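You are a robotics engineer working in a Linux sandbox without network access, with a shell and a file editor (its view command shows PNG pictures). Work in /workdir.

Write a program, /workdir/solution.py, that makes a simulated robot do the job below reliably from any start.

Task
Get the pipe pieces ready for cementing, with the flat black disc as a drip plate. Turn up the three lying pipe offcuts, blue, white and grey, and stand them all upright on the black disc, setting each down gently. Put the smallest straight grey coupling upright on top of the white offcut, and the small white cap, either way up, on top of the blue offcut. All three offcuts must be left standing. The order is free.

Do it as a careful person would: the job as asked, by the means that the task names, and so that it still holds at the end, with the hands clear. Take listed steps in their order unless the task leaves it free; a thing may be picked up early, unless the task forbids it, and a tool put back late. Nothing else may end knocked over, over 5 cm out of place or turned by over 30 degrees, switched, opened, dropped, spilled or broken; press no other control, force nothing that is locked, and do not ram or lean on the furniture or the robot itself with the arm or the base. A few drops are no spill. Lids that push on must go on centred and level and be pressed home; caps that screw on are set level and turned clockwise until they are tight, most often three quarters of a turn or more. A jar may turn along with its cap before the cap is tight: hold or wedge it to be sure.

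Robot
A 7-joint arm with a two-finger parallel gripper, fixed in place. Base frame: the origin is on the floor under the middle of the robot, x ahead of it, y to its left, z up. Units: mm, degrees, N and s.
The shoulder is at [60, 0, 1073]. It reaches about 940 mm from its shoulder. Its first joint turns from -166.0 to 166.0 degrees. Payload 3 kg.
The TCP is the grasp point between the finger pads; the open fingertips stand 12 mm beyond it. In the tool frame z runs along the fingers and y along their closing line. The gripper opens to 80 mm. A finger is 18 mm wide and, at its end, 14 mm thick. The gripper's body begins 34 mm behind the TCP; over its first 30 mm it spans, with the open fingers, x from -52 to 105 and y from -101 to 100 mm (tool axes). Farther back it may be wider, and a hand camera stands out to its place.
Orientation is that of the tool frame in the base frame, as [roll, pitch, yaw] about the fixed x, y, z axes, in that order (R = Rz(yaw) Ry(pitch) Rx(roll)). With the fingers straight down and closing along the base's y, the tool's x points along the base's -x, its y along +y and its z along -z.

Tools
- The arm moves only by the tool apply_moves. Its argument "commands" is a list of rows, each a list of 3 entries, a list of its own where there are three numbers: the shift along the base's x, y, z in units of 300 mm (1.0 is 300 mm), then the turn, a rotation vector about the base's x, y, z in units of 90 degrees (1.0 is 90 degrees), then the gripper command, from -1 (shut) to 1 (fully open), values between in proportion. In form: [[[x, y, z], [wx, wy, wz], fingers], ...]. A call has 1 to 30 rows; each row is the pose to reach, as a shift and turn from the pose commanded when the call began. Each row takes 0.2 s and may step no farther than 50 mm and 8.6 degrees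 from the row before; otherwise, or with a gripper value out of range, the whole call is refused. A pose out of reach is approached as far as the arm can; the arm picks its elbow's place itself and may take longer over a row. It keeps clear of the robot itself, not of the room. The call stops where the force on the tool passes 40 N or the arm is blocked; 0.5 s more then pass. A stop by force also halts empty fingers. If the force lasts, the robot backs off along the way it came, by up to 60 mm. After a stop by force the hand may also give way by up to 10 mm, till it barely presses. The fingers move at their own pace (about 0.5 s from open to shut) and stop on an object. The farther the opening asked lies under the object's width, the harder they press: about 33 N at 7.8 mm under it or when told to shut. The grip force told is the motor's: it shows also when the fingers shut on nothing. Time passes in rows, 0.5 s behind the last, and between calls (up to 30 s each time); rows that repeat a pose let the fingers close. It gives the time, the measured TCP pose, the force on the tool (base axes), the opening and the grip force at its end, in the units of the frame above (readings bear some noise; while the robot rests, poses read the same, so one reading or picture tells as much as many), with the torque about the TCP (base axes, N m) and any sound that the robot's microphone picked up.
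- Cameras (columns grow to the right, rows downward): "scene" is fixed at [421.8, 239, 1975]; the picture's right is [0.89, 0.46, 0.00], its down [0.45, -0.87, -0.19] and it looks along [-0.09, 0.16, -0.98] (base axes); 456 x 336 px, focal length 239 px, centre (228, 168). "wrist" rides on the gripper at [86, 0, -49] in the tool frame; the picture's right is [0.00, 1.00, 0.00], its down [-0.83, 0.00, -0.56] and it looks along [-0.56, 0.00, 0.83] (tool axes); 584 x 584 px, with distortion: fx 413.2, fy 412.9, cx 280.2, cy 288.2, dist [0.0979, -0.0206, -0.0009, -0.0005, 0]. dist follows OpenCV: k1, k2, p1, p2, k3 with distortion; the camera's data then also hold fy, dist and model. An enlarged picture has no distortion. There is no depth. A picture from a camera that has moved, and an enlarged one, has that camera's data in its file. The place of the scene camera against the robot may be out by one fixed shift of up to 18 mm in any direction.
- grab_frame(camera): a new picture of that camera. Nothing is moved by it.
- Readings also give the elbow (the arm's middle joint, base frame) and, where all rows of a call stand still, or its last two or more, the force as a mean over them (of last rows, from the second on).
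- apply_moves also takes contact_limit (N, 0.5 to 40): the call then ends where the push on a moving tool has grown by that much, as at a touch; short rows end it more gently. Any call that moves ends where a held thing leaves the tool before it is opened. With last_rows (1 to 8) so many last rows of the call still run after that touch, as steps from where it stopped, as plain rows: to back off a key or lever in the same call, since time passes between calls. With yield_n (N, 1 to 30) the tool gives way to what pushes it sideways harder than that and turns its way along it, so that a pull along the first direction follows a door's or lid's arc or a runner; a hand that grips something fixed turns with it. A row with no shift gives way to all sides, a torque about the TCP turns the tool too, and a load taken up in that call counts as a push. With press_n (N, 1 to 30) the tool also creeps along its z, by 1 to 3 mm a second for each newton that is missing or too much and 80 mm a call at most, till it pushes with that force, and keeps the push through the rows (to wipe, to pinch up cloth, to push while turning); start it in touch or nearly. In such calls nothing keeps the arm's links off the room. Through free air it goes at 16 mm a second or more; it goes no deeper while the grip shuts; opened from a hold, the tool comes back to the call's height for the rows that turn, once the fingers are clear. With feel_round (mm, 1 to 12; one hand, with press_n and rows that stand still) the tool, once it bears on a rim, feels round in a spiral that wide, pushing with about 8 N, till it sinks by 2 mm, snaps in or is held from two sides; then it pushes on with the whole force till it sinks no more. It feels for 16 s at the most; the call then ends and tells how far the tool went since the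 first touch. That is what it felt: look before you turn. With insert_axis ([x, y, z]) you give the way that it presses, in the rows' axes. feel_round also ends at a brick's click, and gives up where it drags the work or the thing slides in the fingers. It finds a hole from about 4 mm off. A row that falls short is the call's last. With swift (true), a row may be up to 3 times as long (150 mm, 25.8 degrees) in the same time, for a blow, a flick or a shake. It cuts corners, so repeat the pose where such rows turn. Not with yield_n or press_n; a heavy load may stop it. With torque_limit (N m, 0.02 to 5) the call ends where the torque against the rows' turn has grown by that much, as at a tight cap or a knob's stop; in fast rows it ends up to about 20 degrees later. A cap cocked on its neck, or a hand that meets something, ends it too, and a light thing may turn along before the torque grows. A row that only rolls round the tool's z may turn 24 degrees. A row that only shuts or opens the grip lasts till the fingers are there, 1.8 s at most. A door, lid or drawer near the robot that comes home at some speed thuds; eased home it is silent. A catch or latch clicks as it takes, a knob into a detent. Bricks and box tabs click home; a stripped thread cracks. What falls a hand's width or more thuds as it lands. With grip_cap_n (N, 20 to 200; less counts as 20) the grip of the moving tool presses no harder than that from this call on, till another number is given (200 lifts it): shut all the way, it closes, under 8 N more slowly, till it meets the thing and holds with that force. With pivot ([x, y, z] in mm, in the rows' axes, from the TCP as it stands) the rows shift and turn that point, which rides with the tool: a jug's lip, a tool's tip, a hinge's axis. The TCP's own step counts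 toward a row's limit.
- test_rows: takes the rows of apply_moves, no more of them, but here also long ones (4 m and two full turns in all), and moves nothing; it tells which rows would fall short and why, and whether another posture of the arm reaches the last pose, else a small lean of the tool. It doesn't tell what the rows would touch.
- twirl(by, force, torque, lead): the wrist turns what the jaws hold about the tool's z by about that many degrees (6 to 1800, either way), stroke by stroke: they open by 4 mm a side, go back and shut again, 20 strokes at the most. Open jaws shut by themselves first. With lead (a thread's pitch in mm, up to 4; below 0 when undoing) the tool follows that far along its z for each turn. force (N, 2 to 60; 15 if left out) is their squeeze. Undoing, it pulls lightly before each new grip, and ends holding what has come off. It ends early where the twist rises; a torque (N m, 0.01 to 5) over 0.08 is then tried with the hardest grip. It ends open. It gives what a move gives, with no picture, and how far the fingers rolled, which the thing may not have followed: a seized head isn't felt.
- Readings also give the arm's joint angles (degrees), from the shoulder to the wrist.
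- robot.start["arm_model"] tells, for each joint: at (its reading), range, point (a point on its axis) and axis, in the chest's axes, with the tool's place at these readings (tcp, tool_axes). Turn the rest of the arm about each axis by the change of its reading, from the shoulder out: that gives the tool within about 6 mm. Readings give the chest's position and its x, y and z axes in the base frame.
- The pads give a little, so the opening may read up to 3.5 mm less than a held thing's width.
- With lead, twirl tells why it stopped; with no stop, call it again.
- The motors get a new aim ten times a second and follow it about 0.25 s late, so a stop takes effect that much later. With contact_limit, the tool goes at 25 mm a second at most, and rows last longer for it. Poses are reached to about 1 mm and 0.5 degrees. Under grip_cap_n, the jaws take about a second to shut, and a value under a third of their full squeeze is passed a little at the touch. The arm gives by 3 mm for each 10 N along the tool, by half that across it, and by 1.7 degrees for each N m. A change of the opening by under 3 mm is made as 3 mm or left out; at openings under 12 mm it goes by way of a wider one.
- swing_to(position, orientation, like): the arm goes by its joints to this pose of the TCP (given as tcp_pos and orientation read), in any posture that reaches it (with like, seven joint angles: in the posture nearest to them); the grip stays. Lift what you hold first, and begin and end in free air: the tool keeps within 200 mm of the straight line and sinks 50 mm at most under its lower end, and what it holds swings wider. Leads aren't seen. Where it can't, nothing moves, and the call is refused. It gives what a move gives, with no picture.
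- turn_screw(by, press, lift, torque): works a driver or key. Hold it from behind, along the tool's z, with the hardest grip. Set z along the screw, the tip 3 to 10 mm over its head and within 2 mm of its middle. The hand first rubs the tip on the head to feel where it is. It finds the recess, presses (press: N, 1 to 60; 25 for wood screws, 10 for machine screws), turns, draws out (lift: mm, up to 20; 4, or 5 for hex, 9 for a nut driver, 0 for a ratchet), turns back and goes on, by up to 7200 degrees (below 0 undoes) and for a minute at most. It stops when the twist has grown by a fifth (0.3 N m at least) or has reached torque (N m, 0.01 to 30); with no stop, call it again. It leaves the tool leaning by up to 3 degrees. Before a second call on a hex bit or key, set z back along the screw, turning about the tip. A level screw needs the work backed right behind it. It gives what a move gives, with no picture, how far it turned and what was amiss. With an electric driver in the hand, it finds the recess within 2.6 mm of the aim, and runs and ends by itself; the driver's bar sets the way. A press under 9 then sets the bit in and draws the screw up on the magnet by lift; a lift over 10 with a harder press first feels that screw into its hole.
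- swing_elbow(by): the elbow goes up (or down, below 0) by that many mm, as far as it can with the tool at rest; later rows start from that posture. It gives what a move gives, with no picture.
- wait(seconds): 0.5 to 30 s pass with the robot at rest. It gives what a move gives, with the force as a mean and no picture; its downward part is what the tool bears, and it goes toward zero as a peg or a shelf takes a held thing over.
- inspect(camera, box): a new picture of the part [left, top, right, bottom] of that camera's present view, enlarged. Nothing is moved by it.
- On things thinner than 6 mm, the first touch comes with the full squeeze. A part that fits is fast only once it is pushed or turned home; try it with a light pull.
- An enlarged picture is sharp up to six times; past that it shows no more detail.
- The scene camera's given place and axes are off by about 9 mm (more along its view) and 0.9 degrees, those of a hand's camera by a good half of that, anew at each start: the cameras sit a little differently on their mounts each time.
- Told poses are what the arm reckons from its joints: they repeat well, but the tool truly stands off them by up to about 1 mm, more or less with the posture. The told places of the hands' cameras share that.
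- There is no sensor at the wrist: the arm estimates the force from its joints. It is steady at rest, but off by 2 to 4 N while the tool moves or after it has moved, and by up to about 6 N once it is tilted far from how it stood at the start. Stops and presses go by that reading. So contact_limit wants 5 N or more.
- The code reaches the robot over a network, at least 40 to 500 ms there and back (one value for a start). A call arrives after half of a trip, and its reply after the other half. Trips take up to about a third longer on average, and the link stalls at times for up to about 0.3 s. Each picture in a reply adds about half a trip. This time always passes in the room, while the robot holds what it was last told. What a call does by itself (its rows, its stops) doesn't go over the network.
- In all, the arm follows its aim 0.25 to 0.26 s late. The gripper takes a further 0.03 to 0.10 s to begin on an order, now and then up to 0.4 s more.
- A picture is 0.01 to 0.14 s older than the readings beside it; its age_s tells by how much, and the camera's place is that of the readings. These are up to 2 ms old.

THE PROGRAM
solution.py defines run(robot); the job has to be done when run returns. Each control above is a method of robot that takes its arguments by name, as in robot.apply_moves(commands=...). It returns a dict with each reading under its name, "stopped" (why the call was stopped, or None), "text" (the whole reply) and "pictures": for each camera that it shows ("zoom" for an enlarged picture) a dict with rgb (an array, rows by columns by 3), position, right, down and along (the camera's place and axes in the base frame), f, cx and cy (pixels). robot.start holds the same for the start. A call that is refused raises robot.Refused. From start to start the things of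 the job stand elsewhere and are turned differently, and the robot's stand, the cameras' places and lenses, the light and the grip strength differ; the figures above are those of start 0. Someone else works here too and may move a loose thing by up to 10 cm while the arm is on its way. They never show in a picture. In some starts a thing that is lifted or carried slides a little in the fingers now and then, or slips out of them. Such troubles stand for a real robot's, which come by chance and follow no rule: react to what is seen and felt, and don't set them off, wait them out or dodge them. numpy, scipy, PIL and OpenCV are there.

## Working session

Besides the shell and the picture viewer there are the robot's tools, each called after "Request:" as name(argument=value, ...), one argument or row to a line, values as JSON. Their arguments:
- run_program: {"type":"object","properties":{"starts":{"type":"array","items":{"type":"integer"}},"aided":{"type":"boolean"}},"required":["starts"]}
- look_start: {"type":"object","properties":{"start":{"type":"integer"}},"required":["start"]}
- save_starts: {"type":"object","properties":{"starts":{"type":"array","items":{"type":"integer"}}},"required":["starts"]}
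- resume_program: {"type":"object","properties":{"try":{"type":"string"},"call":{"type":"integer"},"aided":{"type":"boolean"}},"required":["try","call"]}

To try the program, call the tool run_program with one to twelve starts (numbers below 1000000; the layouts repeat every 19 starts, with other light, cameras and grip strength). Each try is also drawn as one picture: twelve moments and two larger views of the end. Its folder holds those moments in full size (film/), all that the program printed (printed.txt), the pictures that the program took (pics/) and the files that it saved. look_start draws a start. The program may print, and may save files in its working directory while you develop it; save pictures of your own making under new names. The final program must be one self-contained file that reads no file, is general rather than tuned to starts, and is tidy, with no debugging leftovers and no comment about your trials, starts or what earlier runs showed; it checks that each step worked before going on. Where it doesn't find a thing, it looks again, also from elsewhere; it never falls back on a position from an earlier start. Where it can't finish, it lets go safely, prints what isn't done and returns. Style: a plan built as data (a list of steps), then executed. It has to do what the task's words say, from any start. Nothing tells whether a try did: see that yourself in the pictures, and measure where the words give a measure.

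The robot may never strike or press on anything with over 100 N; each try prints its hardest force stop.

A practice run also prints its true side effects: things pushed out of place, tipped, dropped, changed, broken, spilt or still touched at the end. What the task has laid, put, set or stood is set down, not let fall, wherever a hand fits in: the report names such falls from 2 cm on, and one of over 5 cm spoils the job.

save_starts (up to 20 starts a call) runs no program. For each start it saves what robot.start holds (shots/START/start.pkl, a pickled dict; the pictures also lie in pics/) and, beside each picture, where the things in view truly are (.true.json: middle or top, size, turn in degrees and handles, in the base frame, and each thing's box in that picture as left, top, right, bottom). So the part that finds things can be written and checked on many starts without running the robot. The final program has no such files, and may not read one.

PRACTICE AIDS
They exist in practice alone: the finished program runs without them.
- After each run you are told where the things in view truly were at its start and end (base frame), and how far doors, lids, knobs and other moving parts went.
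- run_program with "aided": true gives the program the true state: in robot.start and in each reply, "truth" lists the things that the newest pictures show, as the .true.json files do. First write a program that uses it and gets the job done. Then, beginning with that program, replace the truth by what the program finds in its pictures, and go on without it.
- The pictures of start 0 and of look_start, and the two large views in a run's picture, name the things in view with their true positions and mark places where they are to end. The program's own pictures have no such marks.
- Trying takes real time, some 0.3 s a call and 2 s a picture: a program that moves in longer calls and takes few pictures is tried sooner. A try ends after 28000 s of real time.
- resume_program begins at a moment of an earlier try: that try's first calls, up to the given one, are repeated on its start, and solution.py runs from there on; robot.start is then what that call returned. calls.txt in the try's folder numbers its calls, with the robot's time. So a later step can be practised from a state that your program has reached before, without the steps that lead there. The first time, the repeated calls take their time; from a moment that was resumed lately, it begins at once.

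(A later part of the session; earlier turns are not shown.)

View /workdir/pics/sheet_b.png

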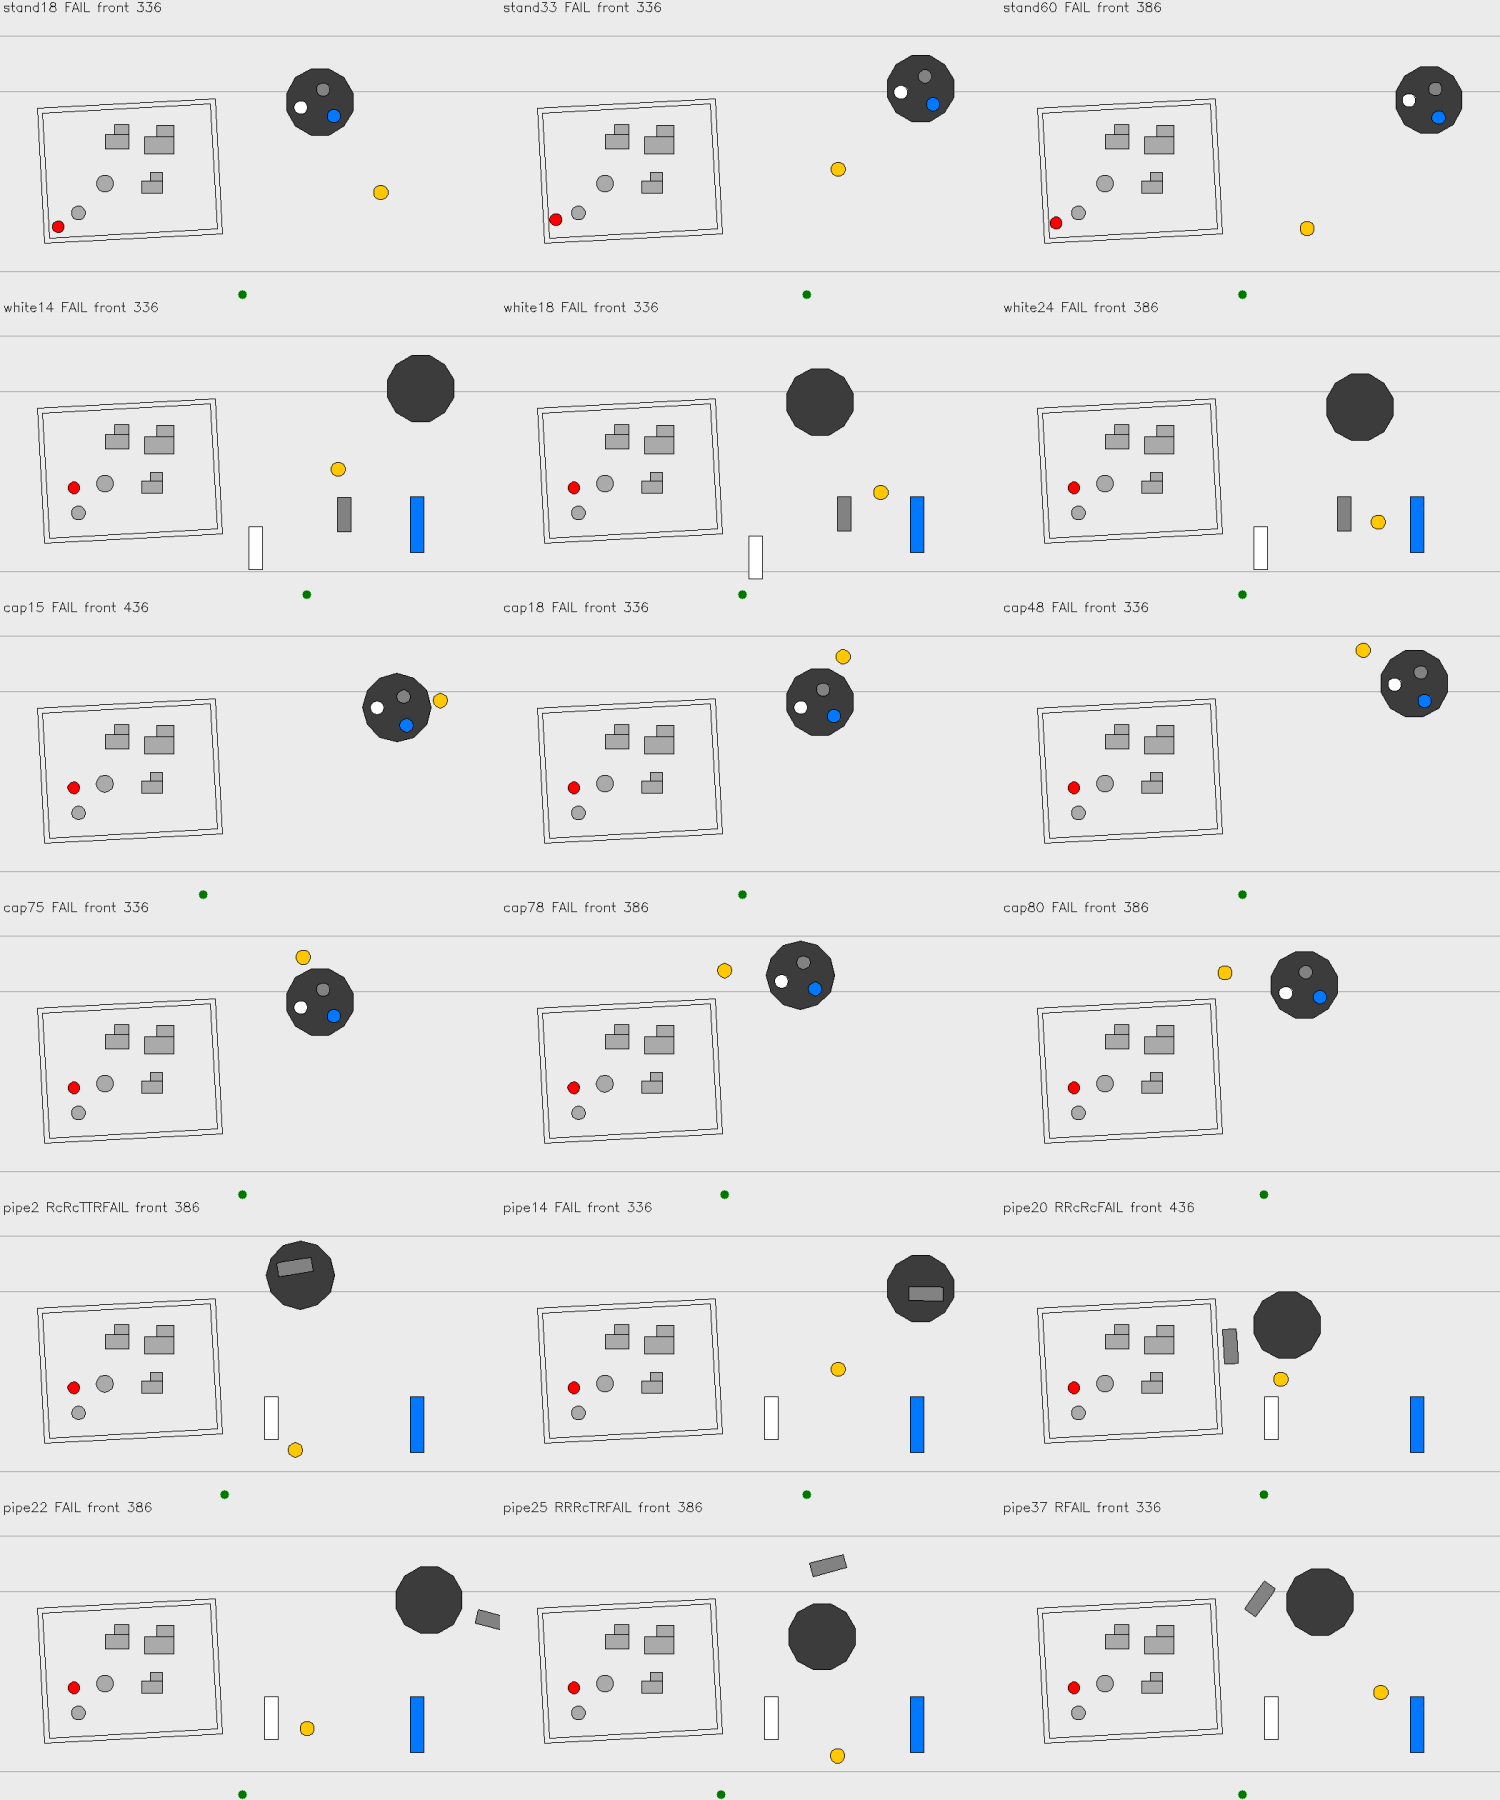

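View /workdir/pics/sheet.png

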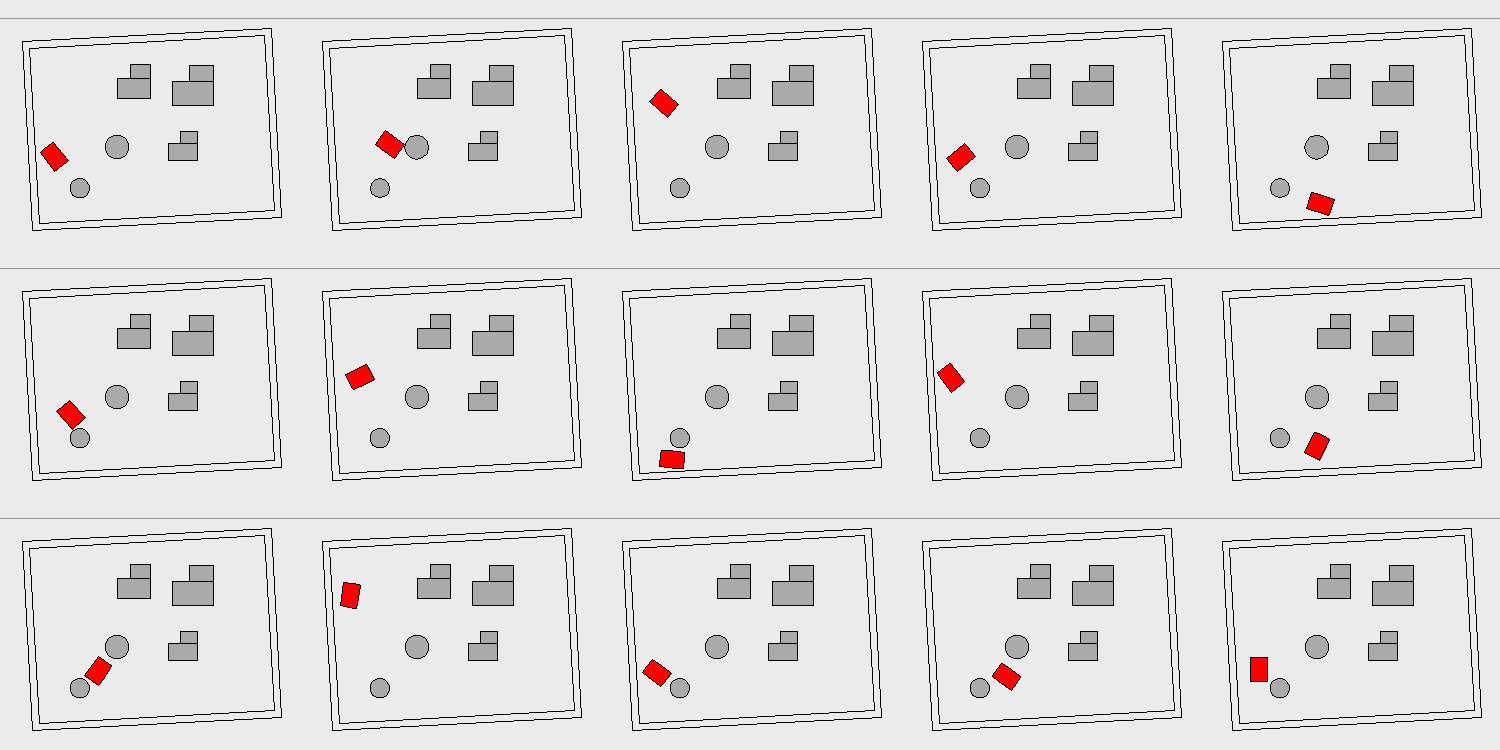

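```bash
cd /workdir; ls; ls dev; wc -l dev/p*.py
```

```text
__pycache__
dev
pics
runs
shots
solution.py
start0
aided.py
crops.py
ed.py
fake.py
fdraw.py
force.py
force2.py
fsum.py
lib.py
m1.py
mk.sh
old
p1_base.py
p2_plan.py
p3_picture.py
p4_vision.py
p5_hand.py
p6_scout.py
p7_job.py
reach.sh
rep.py
res.py
see.py
sheet.py
sheet2.py
spy.py
t_bench.py
t_cal.py
t_col.py
t_cover.py
t_dim.py
t_drift.py
t_elbow.py
t_false.py
t_ik.py
t_j5.py
t_j5b.py
t_label.py
t_load.py
t_load2.py
t_marks.py
t_moved.py
t_moves.py
t_ov.py
t_reach.py
t_search.py
t_survey.py
t_track.py
t_tray.py
tops.py
  320 dev/p1_base.py
  353 dev/p2_plan.py
   99 dev/p3_picture.py
  295 dev/p4_vision.py
  123 dev/p5_hand.py
  209 dev/p6_scout.py
  386 dev/p7_job.py
 1785 total
```

```bash
cd /workdir; cat dev/p1_base.py dev/p2_plan.py
```

```text
"""Stand three pipe offcuts on the black disc, then put a coupling and a cap on two of them.

Units are mm and degrees in the robot's base frame. A hand pose is (x, y, z, azimuth, tilt, roll).
At tilt 0 the fingers point down; a positive tilt swings them toward the azimuth, which brings the
hand camera underneath. The roll is the slope of the fingers' closing line, and mostly 0.
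"""
import itertools
from collections import Counter
from contextlib import contextmanager, suppress
from dataclasses import dataclass, replace
from functools import cached_property, partial

import cv2
import numpy as np
from scipy.ndimage import maximum_filter
from scipy.optimize import least_squares
from scipy.signal import fftconvolve
from scipy.spatial.transform import Rotation


# --------------------------------------------------------------------------- the things and the plan

@dataclass(frozen=True)
class Kind:
    """A sort of tube: outer and inner radius, length, colour, and whether print marks its upper end."""
    name: str
    radius: float
    bore: float
    length: float
    colour: str
    marked: bool = False


GREY = Kind("grey offcut", 16.0, 13.5, 80.0, "grey")
WHITE = Kind("white offcut", 16.0, 13.5, 100.0, "white")
BLUE = Kind("blue offcut", 16.0, 13.5, 130.0, "blue")
CAP = Kind("white cap", 17.0, 13.0, 16.0, "white")
COUPLING = Kind("smallest coupling", 14.0, 10.0, 39.0, "grey", marked=True)
MIDDLE_COUPLING = Kind("middle coupling", 16.5, 12.5, 46.0, "grey")
LARGE_COUPLING = Kind("large coupling", 20.0, 16.0, 56.0, "grey")
DISC = Kind("black disc", 80.0, 75.5, 7.0, "white")      # known by its bright rim
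KINDS = (DISC, BLUE, WHITE, GREY, CAP, LARGE_COUPLING, MIDDLE_COUPLING, COUPLING)
ELBOW_ARMS = (Kind("large elbow", 20.0, 16.0, 68.0, "grey"), Kind("middle elbow", 16.5, 12.5, 56.0, "grey"),
              Kind("small elbow", 14.0, 10.0, 48.0, "grey"))
PRINT_HEIGHT = 10.0                                      # of the coupling's size mark, over its middle
TOP_DOWN = (CAP, COUPLING, BLUE, WHITE, GREY, DISC)      # the job's things, the uppermost first


@dataclass(frozen=True)
class Step:
    """Stand `thing` upright on `base`; `spot` is (away from the robot, leftward) from its middle."""
    thing: Kind
    base: Kind
    spot: tuple = (0.0, 0.0)


# Far before near and short before tall, so that the hand never reaches across what stands.
PLAN = [
    Step(GREY, DISC, (30.0, 0.0)),
    Step(WHITE, DISC, (-24.0, 40.0)),
    Step(BLUE, DISC, (-24.0, -40.0)),
    Step(COUPLING, WHITE),
    Step(CAP, BLUE),
]

BENCH_HEIGHT, BENCH_DEPTH = 860.0, 550.0
SHELF_FRONT, SHELF_UNDERSIDE = 420.0, 305.0              # from the bench's front edge and top
TRAY_INSIDE, TRAY_OUTSIDE = np.array([146.0, 196.0]), np.array([158.0, 208.0])
TRAY_FLOOR, TRAY_RIM = 4.0, 110.0
CAMERA_PLACE = np.array([86.0, 0.0, -49.0])              # in the tool frame
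CAMERA_LOOK = np.array([-0.563, 0.0, 0.826])
FULL_OPENING = 80.0
FLAT = 0.95                                              # a lying tube's middle over its radius
UP, STILL = np.array([0.0, 0.0, 1.0]), np.zeros(3)


class Trouble(Exception):
    """A part of a step did not work; the step can be tried anew."""
    weight = 1


class Missing(Trouble):
    """A thing does not show anywhere on the bench."""
    weight = 4


class Knock(Trouble):
    """Something was met or has fallen, so things near the hand may have been disturbed."""


class Unreachable(Trouble):
    """No clear way was found, and nothing has been moved."""


# --------------------------------------------------------------------------- geometry

def unit(v):
    return v / np.maximum(np.linalg.norm(v, axis=-1, keepdims=True), 1e-9)


def heading(angle):
    a = np.radians(angle)
    return np.stack([np.cos(a), np.sin(a), np.zeros_like(a)], -1)


def bearing(v):
    return np.degrees(np.arctan2(v[..., 1], v[..., 0]))


def nearest_turn(angle, to, period=360.0):
    return angle + period * np.round((to - angle) / period)


def apart(a, b):
    """Level distance between two points."""
    return float(np.hypot(a[0] - b[0], a[1] - b[1]))


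def posed(place, azimuth, tilt, roll=0.0):
    return np.stack(np.broadcast_arrays(*np.transpose(place), azimuth, tilt, roll), -1)


def tool_axes(poses):
    """Rotation matrices of hand poses."""
    ahead, tilt, roll = heading(poses[..., 3]), np.radians(poses[..., 4:5]), np.radians(poses[..., 5:6])
    up = np.cos(roll) * UP - np.sin(roll) * np.cross(UP, ahead)
    x = -np.cos(tilt) * ahead - np.sin(tilt) * up
    z = np.sin(tilt) * ahead - np.cos(tilt) * up
    return np.stack([x, np.cross(z, x), z], -1)


def shifted(pose, by):
    return pose + np.r_[by, STILL]


def outside_corner(a, b):
    """Signed distance from a corner, given the signed distances from its two faces."""
    return np.hypot(np.maximum(a, 0), np.maximum(b, 0)) + np.minimum(np.maximum(a, b), 0)


@dataclass(frozen=True)
class Tube:
    """A thing's middle and axis, in the base frame or, while it is held, in the tool frame.

    `way` is 1 if the axis points to the end that belongs on top, -1 if it points away from it, and
    0 if that is not known or makes no odds.
    """
    kind: Kind
    centre: np.ndarray
    axis: np.ndarray
    way: int = 0

    @property
    def upright(self):
        return abs(self.axis[2]) > 0.9

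    @property
    def unread(self):
        """Whether it has a right way up that is not known."""
        return self.kind.marked and self.way == 0

    @property
    def top(self):
        return self.centre + self.axis * self.kind.length / 2

    @property
    def foot(self):
        return self.centre - self.axis * self.kind.length / 2

    def in_tool(self, origin, axes):
        return replace(self, centre=(self.centre - origin) @ axes, axis=self.axis @ axes)

    def in_base(self, origin, axes):
        return replace(self, centre=origin + axes @ self.centre, axis=axes @ self.axis)

    def normals(self, step):
        """Directions across the axis, `step` degrees apart."""
        side = unit(np.cross(self.axis, np.eye(3)[np.abs(self.axis).argmin()]))
        return heading(np.arange(0.0, 360, step))[:, :2] @ [side, np.cross(side, self.axis)]

    def skin(self, margin=0.0):
        """Points all over the outer wall."""
        spine = np.linspace(self.foot, self.top, int(self.kind.length / 15) + 2)
        return (spine[:, None] + (self.kind.radius + margin) * self.normals(30)).reshape(-1, 3)

    def overlaps(self, other):
        return DISC not in (self.kind, other.kind) and self.distance(other.skin(-6.0)).min() < 0

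    def distance(self, points):
        offset = points - self.centre
        along = offset @ self.axis
        across = np.sqrt(np.maximum((offset ** 2).sum(-1) - along ** 2, 0))
        return outside_corner(across - self.kind.radius, np.abs(along) - self.kind.length / 2)


def standing(kind, foot):
    return Tube(kind, foot + UP * kind.length / 2, UP)


@dataclass(frozen=True)
class Bench:
    """`yaw` points from the front edge to the wall; the edge is `front` from the robot's origin."""
    yaw: float
    front: float
    top: float = BENCH_HEIGHT
    doubt: float = 0.0

    def point(self, depth, along, height=0.0):
        depth, along = np.broadcast_arrays(depth, along)
        return ((self.front + depth)[..., None] * heading(self.yaw)
                + along[..., None] * heading(self.yaw + 90) + (self.top + height) * UP)

    def depth(self, points):
        return points @ heading(self.yaw) - self.front

    def along(self, points):
        return points @ heading(self.yaw + 90)

    def distance(self, points):
        """Distance from the wall and the shelf over the bench."""
        depth, height = self.depth(points) + self.doubt, points[..., 2] - self.top
        return np.minimum(BENCH_DEPTH - depth, outside_corner(SHELF_FRONT - depth, SHELF_UNDERSIDE - height))


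@dataclass(frozen=True)
class Tray:
    """`centre` lies on the bench top; `yaw` runs along the short sides."""
    centre: np.ndarray
    yaw: float
    doubt: float = 0.0

    def beyond(self, points, half):
        offset = points - self.centre
        return outside_corner(np.abs(offset @ heading(self.yaw)) - half[0],
                              np.abs(offset @ heading(self.yaw + 90)) - half[1])

    def holds(self, points):
        return self.beyond(points, TRAY_INSIDE) < 0

    def walls_between(self, a, b):
        """Points on each wall that has these two places on different sides."""
        for side in range(4):
            out, along = heading(self.yaw + 90 * side), heading(self.yaw + 90 * side + 90)
            inner, outer, half = TRAY_INSIDE[side % 2], TRAY_OUTSIDE[side % 2], TRAY_OUTSIDE[1 - side % 2]
            if ((a - self.centre) @ out > inner) != ((b - self.centre) @ out > inner):
                grid = itertools.product((inner, outer), np.linspace(-half, half, 15), np.linspace(0, TRAY_RIM, 4))
                yield self.centre + np.array(list(grid)) @ [out, along, UP]

    def distance(self, points):
        height, inside = points[..., 2] - self.centre[2], self.beyond(points, TRAY_INSIDE)
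        walls = outside_corner(np.maximum(-inside, self.beyond(points, TRAY_OUTSIDE)), height - TRAY_RIM)
        return np.minimum(walls, outside_corner(inside, height - TRAY_FLOOR)) - self.doubt


class Room:
    """What has been seen so far."""

    def __init__(self, bench):
        self.bench = bench
        self.tray = None
        self.tubes = {}
        self.doubtful = set()           # things that may not be where `tubes` has them
        self.elbows = []                # as two tubes each
        self.span = (0.0, 0.0)          # the stretch along the bench on which things were seen
        self.warmth = 0.0               # the bench top's colour in this light

    def ground(self, points):
        """Height of the surface that a thing at these places would rest on."""
        z = np.full(points.shape[:-1], self.bench.top)
        if self.tray is not None:
            z = z + TRAY_FLOOR * self.tray.holds(points)
        if DISC in self.tubes:
            off = np.linalg.norm((points - self.tubes[DISC].centre)[..., :2], axis=-1)
            z = z + DISC.length * (off < DISC.radius)
        return z

    def distances(self, points):
        """The points' distances from the bench top, then from each other solid thing."""
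        solids = [solid for solid in (self.bench, self.tray, *self.tubes.values(), *self.elbows) if solid is not None]
        return np.array([points[..., 2] - self.bench.top] + [solid.distance(points) for solid in solids])

    def crowding(self, centre):
        """The share of the space round this place that is taken up, or lies beyond a wall of the tray."""
        around = centre + np.arange(25, 130, 15)[:, None, None] * (heading(np.arange(0.0, 360, 6)) + 0.3 * UP)
        return np.mean((self.tray.holds(around) != self.tray.holds(centre)) | (self.distances(around).min(0) < 5))

    def stands_on(self, kind, base):
        if kind not in self.tubes or base not in self.tubes:
            return False
        upper, lower = self.tubes[kind], self.tubes[base]
        leeway = base.bore - kind.radius if base == DISC else 6.0
        return (upper.upright and lower.upright and abs(upper.foot[2] - lower.top[2]) < 4
                and apart(upper.foot, lower.top) < leeway)

    def landed(self, tube):
        """Where a thing that has left the fingers most likely is."""
        ground = np.r_[tube.centre[:2], self.ground(tube.centre)]
        tops = [other.top for kind, other in self.tubes.items()
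                if kind != DISC and other.upright and apart(other.top, tube.foot) < 10]
        for foot in tops + [ground]:
            if tube.upright and abs(tube.foot[2] - foot[2]) < 30:
                return replace(standing(tube.kind, foot), way=tube.way)
        return Tube(tube.kind, ground + FLAT * tube.kind.radius * UP, heading(bearing(tube.axis)))

    @contextmanager
    def without(self, *kinds):
        """The room as it will be once these things are lifted."""
        kept = self.tubes
        self.tubes = {kind: tube for kind, tube in kept.items() if kind not in kinds}
        try:
            yield
        finally:
            self.tubes = kept

    def note(self, tube):
        """Take a sighting as certain; it also bears out the offcut that the thing stands on."""
        self.tubes[tube.kind] = tube
        self.doubtful -= {tube.kind} | {base for base in self.tubes if base != DISC and self.stands_on(tube.kind, base)}


# --------------------------------------------------------------------------- the robot's own shape

def loft(layers, spacing=12.0):
    """Points on the skin of a body whose cross-sections are given as (z, x0, x1, y0, y1)."""
    def steps(a, b, size):
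        return np.linspace(a, b, int(np.ceil(size / spacing)) + 1)

    layers = np.array(layers, float)
    cuts = [layers[0]]
    for a, b in zip(layers, layers[1:]):
        cuts += list(steps(a, b, abs(b[0] - a[0]))[1:])
    return np.array([(x, y, z) for i, (z, x0, x1, y0, y1) in enumerate(cuts)
                     for x in steps(x0, x1, x1 - x0) for y in steps(y0, y1, y1 - y0)
                     if i == 0 or x in (x0, x1) or y in (y0, y1)])


def balls(points, radius):
    return np.c_[points, np.full(len(points), radius)]


FINGER = balls(loft([(12, -9, 9, 0, 14), (-8, -9, 9, 0, 15), (-24, -11, 11, 12, 26),
                     (-34, -11, 11, 12, 26)], 9.0), 1.5)
PALM = np.vstack([
    balls(loft([(-34, -18, 18, -94, 94), (-46, -21, 21, -101, 100), (-94, -31, 31, -104, 102),
                (-118, -30, 30, -104, 102)]), 4.0),
    balls(loft([(-46, -52, -31, -17, 17), (-86, -52, -31, -17, 17)]), 4.0),
    balls(loft([(-47, 94, 96, -21, 21), (-62, 75, 107, -21, 21), (-68, 78, 111, -21, 21),
                (-83, 90, 92, -21, 21)]), 8.0),
    balls(np.linspace((30, 0, -92), (80, 0, -68), 6), 9.0),
    balls(np.linspace((0, 0, -140), (0, 0, -255), 5), 58.0),
    balls(np.array([(0, -65, -135)]), 42.0),
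])


LEVER = 300.0                                            # mm that count as much as a radian
LEAST_BEND = 8.0                                         # of the wrist, which may flip as it goes through straight


def hand_shape(opening, held=None):
    """The hand, with what it holds, as balls (x, y, z, radius with a margin) in the tool frame."""
    finger = FINGER + (0, opening / 2, 0, 0)
    parts = [PALM, finger, finger * (1, -1, 1, 1)]
    if held is not None:
        parts.append(balls(held.skin(), 0.0))
    return np.vstack(parts)


class Arm:
    """The arm's kinematics, to tell beforehand what it reaches and where its wrist will be."""

    def __init__(self, start):
        model, chest = start["arm_model"], np.array(start["chest axes"])
        self.at, self.range = np.array(model["at"]), np.array(model["range"])
        self.points = np.array(model["point"]) @ chest + start["chest position"]
        self.axes = np.array(model["axis"]) @ chest
        self.tcp = np.array(model["tcp"]) @ chest + start["chest position"]
        self.tool = (np.array(model["tool_axes"]) @ chest).T
        self.shoulder = self.points[1]

    def forward(self, joints):
        turn, shift = np.tile(np.eye(3), (len(joints), 1, 1)), np.zeros((len(joints), 3))
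        points, axes = [], []
        for point, axis, angle in zip(self.points, self.axes, (joints - self.at).T):
            points.append(turn @ point + shift)
            axes.append(turn @ axis)
            turn = turn @ Rotation.from_rotvec(np.outer(angle, axis), degrees=True).as_matrix()
            shift = points[-1] - turn @ point
        return turn @ self.tcp + shift, turn @ self.tool, np.stack(points, 1), np.stack(axes, 1)

    def step(self, joints, poses, rest=0.0):
        """The least change of the joints toward the poses, and the error before it; `rest` lifts the elbow."""
        tcp, tool, points, axes = self.forward(joints)
        twist = Rotation.from_matrix(tool_axes(poses) @ tool.transpose(0, 2, 1)).as_rotvec()
        error = np.c_[(poses[:, :3] - tcp) / LEVER, twist][..., None]
        jac = np.concatenate([np.cross(axes, tcp[:, None] - points) / LEVER, axes], 2)
        pull = -rest * np.radians(joints * (0, 0, 1, 0, 0.3, 0, 0))[..., None]
        gram = jac.transpose(0, 2, 1) @ jac + 2e-3 * np.eye(6)
        change = np.degrees(pull + jac @ np.linalg.solve(gram, error - jac.transpose(0, 2, 1) @ pull))
        return np.clip(change[..., 0], -25, 25), np.linalg.norm(error[..., 0], axis=1)

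    def solve(self, poses):
        """Per pose: whether it is reached with the elbow on top, and the joint angles."""
        facing = bearing(poses[:, :3] - 200 * tool_axes(poses)[:, :, 2] - self.shoulder)
        joints = np.tile([0.0, 15, 0, 115, 0, 50, 0], (len(poses), 1))
        joints[:, 0], joints[:, 6] = facing, facing - poses[:, 3]
        joints[:, 5] -= poses[:, 4] * np.cos(np.radians(joints[:, 6]))
        low, high = self.range[:, 0] + (5, 5, 5, 21, 10, 0, 8), self.range[:, 1] - (5, 5, 5, 14, 10, 4, 8)
        low[5] = LEAST_BEND
        for rest in np.r_[np.full(14, 0.5), np.zeros(6)]:
            change, error = self.step(joints, poses, rest)
            joints = np.clip(joints + change, low, high)
        return error < 0.006, joints

    def track(self, joints, poses):
        """The joint angles that the real arm goes through, as it follows these poses with the least turning."""
        trail = [joints[None]]
        for pose in np.repeat(poses[:, None], 2, axis=0):
            trail.append(trail[-1] + self.step(trail[-1], pose)[0])
        return np.vstack(trail)

    def links(self, joints):
        """Points along the wrist and the forearm."""
        _, _, points, axes = self.forward(joints)
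        wrist, across, forearm = points[:, 5], axes[:, 5], axes[:, 4]
        return np.stack([wrist, wrist + 70 * across, wrist - 70 * across, wrist - 110 * forearm,
                         wrist - 220 * forearm, points[:, 3]], 1)


# --------------------------------------------------------------------------- planning of moves

LINK_RADIUS = 68.0
TRAVEL_MARGIN, HEADROOM = 14.0, 42.0                     # from things, and over the bench top


def stretch(a, b, mm, degrees):
    """How many steps of the given size lie between two poses."""
    return max(np.linalg.norm((b - a)[:3]) / mm, np.linalg.norm((b - a)[3:]) / degrees)


def sampled(path, mm=12.0, degrees=5.0):
    legs = [np.linspace(a, b, int(stretch(a, b, mm, degrees)) + 2)[1:] for a, b in zip(path, path[1:])]
    return np.vstack([path[0]] + legs)


def ranked(cost):
    """Indices of the finite costs, the lowest first."""
    return np.argsort(cost)[:np.isfinite(cost).sum()]


class Planner:
    """Finds poses and paths that keep the hand, its load and the arm off the room."""

    def __init__(self, arm, room):
        self.arm, self.room = arm, room
        self.random = np.random.default_rng(0)

    def gaps(self, poses, shape):
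        """The hand's distance from each solid thing (rows) at each pose (columns)."""
        points = poses[:, None, :3] + shape[:, :3] @ tool_axes(poses).transpose(0, 2, 1)
        return (self.room.distances(points) - shape[:, 3]).min(2)

    def gap(self, poses, shape):
        return self.gaps(poses, shape).min(0)

    def strain(self, poses):
        """How awkward each pose is for the arm; infinite where it is out of reach or in the way."""
        reached, joints = self.arm.solve(poses)
        clear = self.room.distances(self.arm.links(joints)).min((0, 2)) > LINK_RADIUS
        to_limit = np.minimum(joints - self.arm.range[:, 0], self.arm.range[:, 1] - joints)
        cost = (np.maximum(0, 1 - to_limit / 35) ** 2).sum(1) + (joints[:, 2] / 45) ** 2 + (joints[:, 4] / 90) ** 2
        return np.where(reached & clear, cost + np.maximum(0, 1 - joints[:, 5] / 30) ** 2, np.inf)

    def rate(self, outer, inner, shape):
        """Cost of going straight between each outer and inner pose; infinite where that fails."""
        cost = self.strain(inner) if len(inner) else np.zeros(0)
        for part in np.linspace(0, 1, 6):
            alive = np.flatnonzero(np.isfinite(cost))
            if not len(alive):
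                break
            poses = inner[alive] + part * (outer - inner)[alive]
            gaps = self.gaps(poses, shape)
            cost[alive] += np.where(gaps.min(0) > 0, (np.clip(1 - gaps / 15, 0, 1) ** 2).sum(0), np.inf)
            if part == 1:
                cost[alive] = (cost[alive] + self.strain(poses)) / 2
        return cost

    def azimuths(self, point, step=15.0):
        """The hand's azimuths that the last joint may allow at this place."""
        return bearing(point - self.arm.shoulder) + np.arange(-135.0, 225.0, step)

    def passable(self, path, shape):
        """Whether a path keeps its distance; next to its ends it may be as close as they are."""
        poses = sampled(path)
        ends = self.gaps(poses[[0, -1]], shape)
        margins = np.r_[HEADROOM, np.full(len(ends) - 1, TRAVEL_MARGIN)][:, None]
        moved = np.r_[0, np.cumsum(np.linalg.norm(np.diff(poses, axis=0) * (1, 1, 1, 2, 2, 2), axis=1))]
        allowed = [np.minimum(end[:, None], margins) - 1.0 + margins * np.maximum(way - 60, 0) / 70
                   for end, way in zip(ends.T, (moved, moved[-1] - moved))]
        need = np.minimum(margins, np.minimum(*allowed))
        for part in (slice(2, None, 4), slice(None)):
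            if np.any(self.gaps(poses[part], shape) < need[:, part]):
                return False
        return bool(np.isfinite(self.strain(poses[2:-1:2])).all()) if len(poses) > 3 else True

    def suits_arm(self, joints, path):
        """Whether the arm, setting out with these joint angles, keeps its wrist bent and off the room."""
        trail = self.arm.track(joints, sampled(path, 25.0, 6.0))
        beyond = np.maximum(self.arm.range[:, 0] - trail, trail - self.arm.range[:, 1])
        return (beyond.max() < 1 and trail[:, 5].min() > min(LEAST_BEND / 2, joints[5] - 2)
                and self.room.distances(self.arm.links(trail)).min() > LINK_RADIUS - 12)

    def routes(self, start, joints, goals, shape):
        """Clear paths to one goal after another, the low and direct ones first and the awkward ones last."""
        awkward = []
        for goal in goals[self.gap(goals, shape) > 0][:8]:
            for path in itertools.islice(filter(partial(self.passable, shape=shape), self.route_ideas(start, goal)), 6):
                if self.suits_arm(joints, path):
                    yield path
                else:
                    awkward.append(path)
        yield from awkward

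    def route_ideas(self, start, goal):
        back = -heading(self.room.bench.yaw)
        yield [start, goal]
        for height, retreat in sorted(itertools.product((15, 35, 60, 90, 130, 180), (0, 70, 150)),
                                      key=lambda pair: pair[0] + 0.8 * pair[1]):
            ends = []
            for pose in (start, goal):
                drawn = shifted(pose, back * np.clip(self.room.bench.depth(pose[:3]) - 150, 0, retreat))
                ends.append([pose, drawn, shifted(drawn, height * UP)])
            yield ends[0] + ends[1][::-1]
            level = max(start[2], goal[2]) + height - 15
            ends[0][2], ends[1][2] = (np.r_[end[2][:2], level, end[2][3:]] for end in ends)
            yield ends[0] + ends[1][::-1]
        for _ in range(300):
            ends = []
            for pose in (start, goal):
                away = self.random.uniform(0, 120) * unit(self.random.normal(size=3) + 1.5 * UP + back)
                ends.append(shifted(pose, away * (1, 1, away[2] > 0)))
            middle = (ends[0] + ends[1]) / 2 + self.random.normal(size=6) * (70, 70, 0, 25, 15, 0)
            middle[2] += self.random.uniform(0, 200)
            yield [start, ends[0], middle, ends[1], goal]

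    def viewpoints(self, target, distance, slant, azimuth, shape, sides=(0.0,)):
        """Poses from which the hand camera sees the target about as asked, the best first.

        `sides` tells how far to the left or right of the picture's middle the target may show.
        """
        choices = np.array(list(itertools.product(self.azimuths(target), (-62, -48, -34, -22, -10, 2, 14),
                                                  (0.8, 1.0, 1.25), sides)))
        poses = posed(STILL, choices[:, 0], choices[:, 1])
        axes = tool_axes(poses)
        look = unit(axes @ CAMERA_LOOK + choices[:, 3:] * axes[..., 1])
        poses[:, :3] = target - distance * choices[:, 2:3] * look - axes @ CAMERA_PLACE
        cost = (((np.degrees(np.arccos(-look[:, 2])) - slant) / 22) ** 2 + np.abs(poses[:, 3] - azimuth) / 60
                + 4 * np.abs(choices[:, 2] - 1))
        gaps = self.gaps(poses, shape)
        clear = (gaps[0] > HEADROOM) & (gaps.min(0) > 22)
        if not clear.any():
            return poses[clear]
        sight_lines = target - look[clear, None] * np.arange(35.0, 0.8 * distance, 6)[:, None]
        hidden = self.room.distances(sight_lines).min((0, 2)) < 8
        return poses[clear][ranked(cost[clear] + 3 * hidden + self.strain(poses[clear]))]


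# --------------------------------------------------------------------------- planning of grips

HOVER = 65.0


@dataclass(frozen=True)
class Grip:
    """`lean` is the hand's tilt once the thing is upright, `depth` the pads' distance from its top.

    A grip `askew` takes a lying thing at any angle, which only serves to get it out of a tight place.
    """
    lean: float
    depth: float
    opening: float
    askew: bool = False


def fingertips(tilt):
    """How far the fingers reach below the TCP at this tilt, with a little to spare."""
    return 2.5 - (FINGER[:, :3] @ tool_axes(posed(STILL, 0, tilt))[2]).min()


def grips(kind, leans):
    """The grips with these leans, first with room to spare and then in ever tighter forms."""
    for spare, part in ((14.0, 1.0), (9.0, 0.7), (8.0, 0.1)):
        for lean in leans:
            depth = min(part * min(20.0, kind.length / 3.5), kind.length - fingertips(lean))
            yield Grip(lean, depth, 2 * kind.radius + spare)


def release_opening(kind):
    return 2 * kind.radius + 13.0


def pick_poses(tube, grip, azimuths):
    """Hand poses that take the tube in this grip."""
    if tube.upright:
        tilt, ups = grip.lean, np.tile(UP, (len(azimuths), 1))
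    else:
        side = 1.0 if grip.lean > 0 else -1.0
        tilt = grip.lean - 90 * side
        if not grip.askew:
            turns = bearing(tube.axis) + np.arange(-540.0, 541.0, 180.0)
            azimuths = turns[(turns >= azimuths[0]) & (turns <= azimuths[-1])]
            if abs(grip.lean) <= 60:                        # to be stood up, so the right way up
                azimuths = azimuths[side * tube.way * (heading(azimuths) @ tube.axis) >= 0]
        ups = side * heading(azimuths)
    places = tube.centre + ups * (tube.kind.length / 2 - grip.depth)
    ground = tube.centre[2] - (tube.kind.length / 2 if tube.upright else tube.kind.radius * FLAT)
    places[:, 2] = np.maximum(places[:, 2], ground + fingertips(tilt))
    if tube.upright and tube.way < 0:                       # to be laid down, so short of its axis
        places -= 4.5 * np.sign(tilt) * heading(azimuths)
    return posed(places, azimuths, tilt)


def rake_poses(tube, pull, middle_azimuth, opening, on_top):
    """Hand poses with the fingertips behind the thing, or on top of it, to draw it toward `pull`.

    Of open fingers only the trailing one is used. That, a tilt or a roll keeps the palm off a wall.
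    """
    turn, tilt, roll, depth = np.array(list(itertools.product(
        (90.0, -90.0) if opening else np.arange(0.0, 360, 45), np.arange(-40.0, 41, 10),
        (0.0, 8.0, 14.0, 19.0) if opening else (0.0, -20.0, 20.0, -38.0, 38.0),
        (0.0,) if on_top else (18.0, 10.0, 5.0)))).T
    side = np.where(turn < 0, -1, 1)
    poses = posed(STILL, nearest_turn(pull + turn, middle_azimuth), tilt, side * roll)
    axes, way, skin = tool_axes(poses), heading(pull), tube.skin() - tube.centre
    finger = FINGER[:, :3] + (0, opening / 2, 0)
    points = finger if opening else np.vstack([finger, finger * (1, -1, 1)])
    points = points * np.c_[side ** 2, side, side ** 2][:, None] @ axes.transpose(0, 2, 1)
    lowest = points[..., 2].min(1)
    low = points[..., 2] < (lowest + 1.5 * depth + 3)[:, None]
    tips = (points * low[..., None]).sum(1) / low.sum(1)[:, None]
    if not on_top:
        tips += np.outer(np.where(low, points @ way, -np.inf).max(1) - tips @ way + (skin @ -way).max() + 3, way)
    tips[:, 2] = lowest + depth - skin[:, 2].max()
    poses[:, :3] = tube.centre - tips
    return poses[on_top | (axes[..., 2] @ way > -0.45)]     # a finger that leans over the thing would pin it


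def as_held(tube, grip, origin, axes):
    """The tube in the tool frame, its axis pointing to the end that is to be on top."""
    held = tube.in_tool(origin, axes)
    if grip.askew:
        return held
    up = tool_axes(posed(STILL, 0, grip.lean))[2]
    flip = 1 if held.axis @ up > 0 else -1
    return Tube(tube.kind, held.centre * (1, 0, 1), flip * unit(held.axis * (1, 0, 1)), flip * tube.way)


def place_poses(held, centres, azimuths, upright=True):
    """Hand poses that bring the held thing's middle to these places, standing or lying."""
    tilt = np.degrees(np.arctan2(-held.axis[0], -held.axis[2]))
    if not upright:
        tilt -= 90 * np.sign(tilt)
    poses = posed(centres, azimuths, tilt)
    poses[:, :3] -= tool_axes(poses) @ held.centre
    return poses


def standoff(poses):
    """Where the hand waits before setting down, and goes afterwards: drawn back if it leans."""
    back = -45 * np.sign(poses[..., 4:5]) * heading(poses[..., 3]) + 16 * UP
    away = np.where(np.abs(poses[..., 4:5]) > 25, back, 50 * UP)
    return np.concatenate([poses[..., :3] + away, poses[..., 3:]], -1)
```

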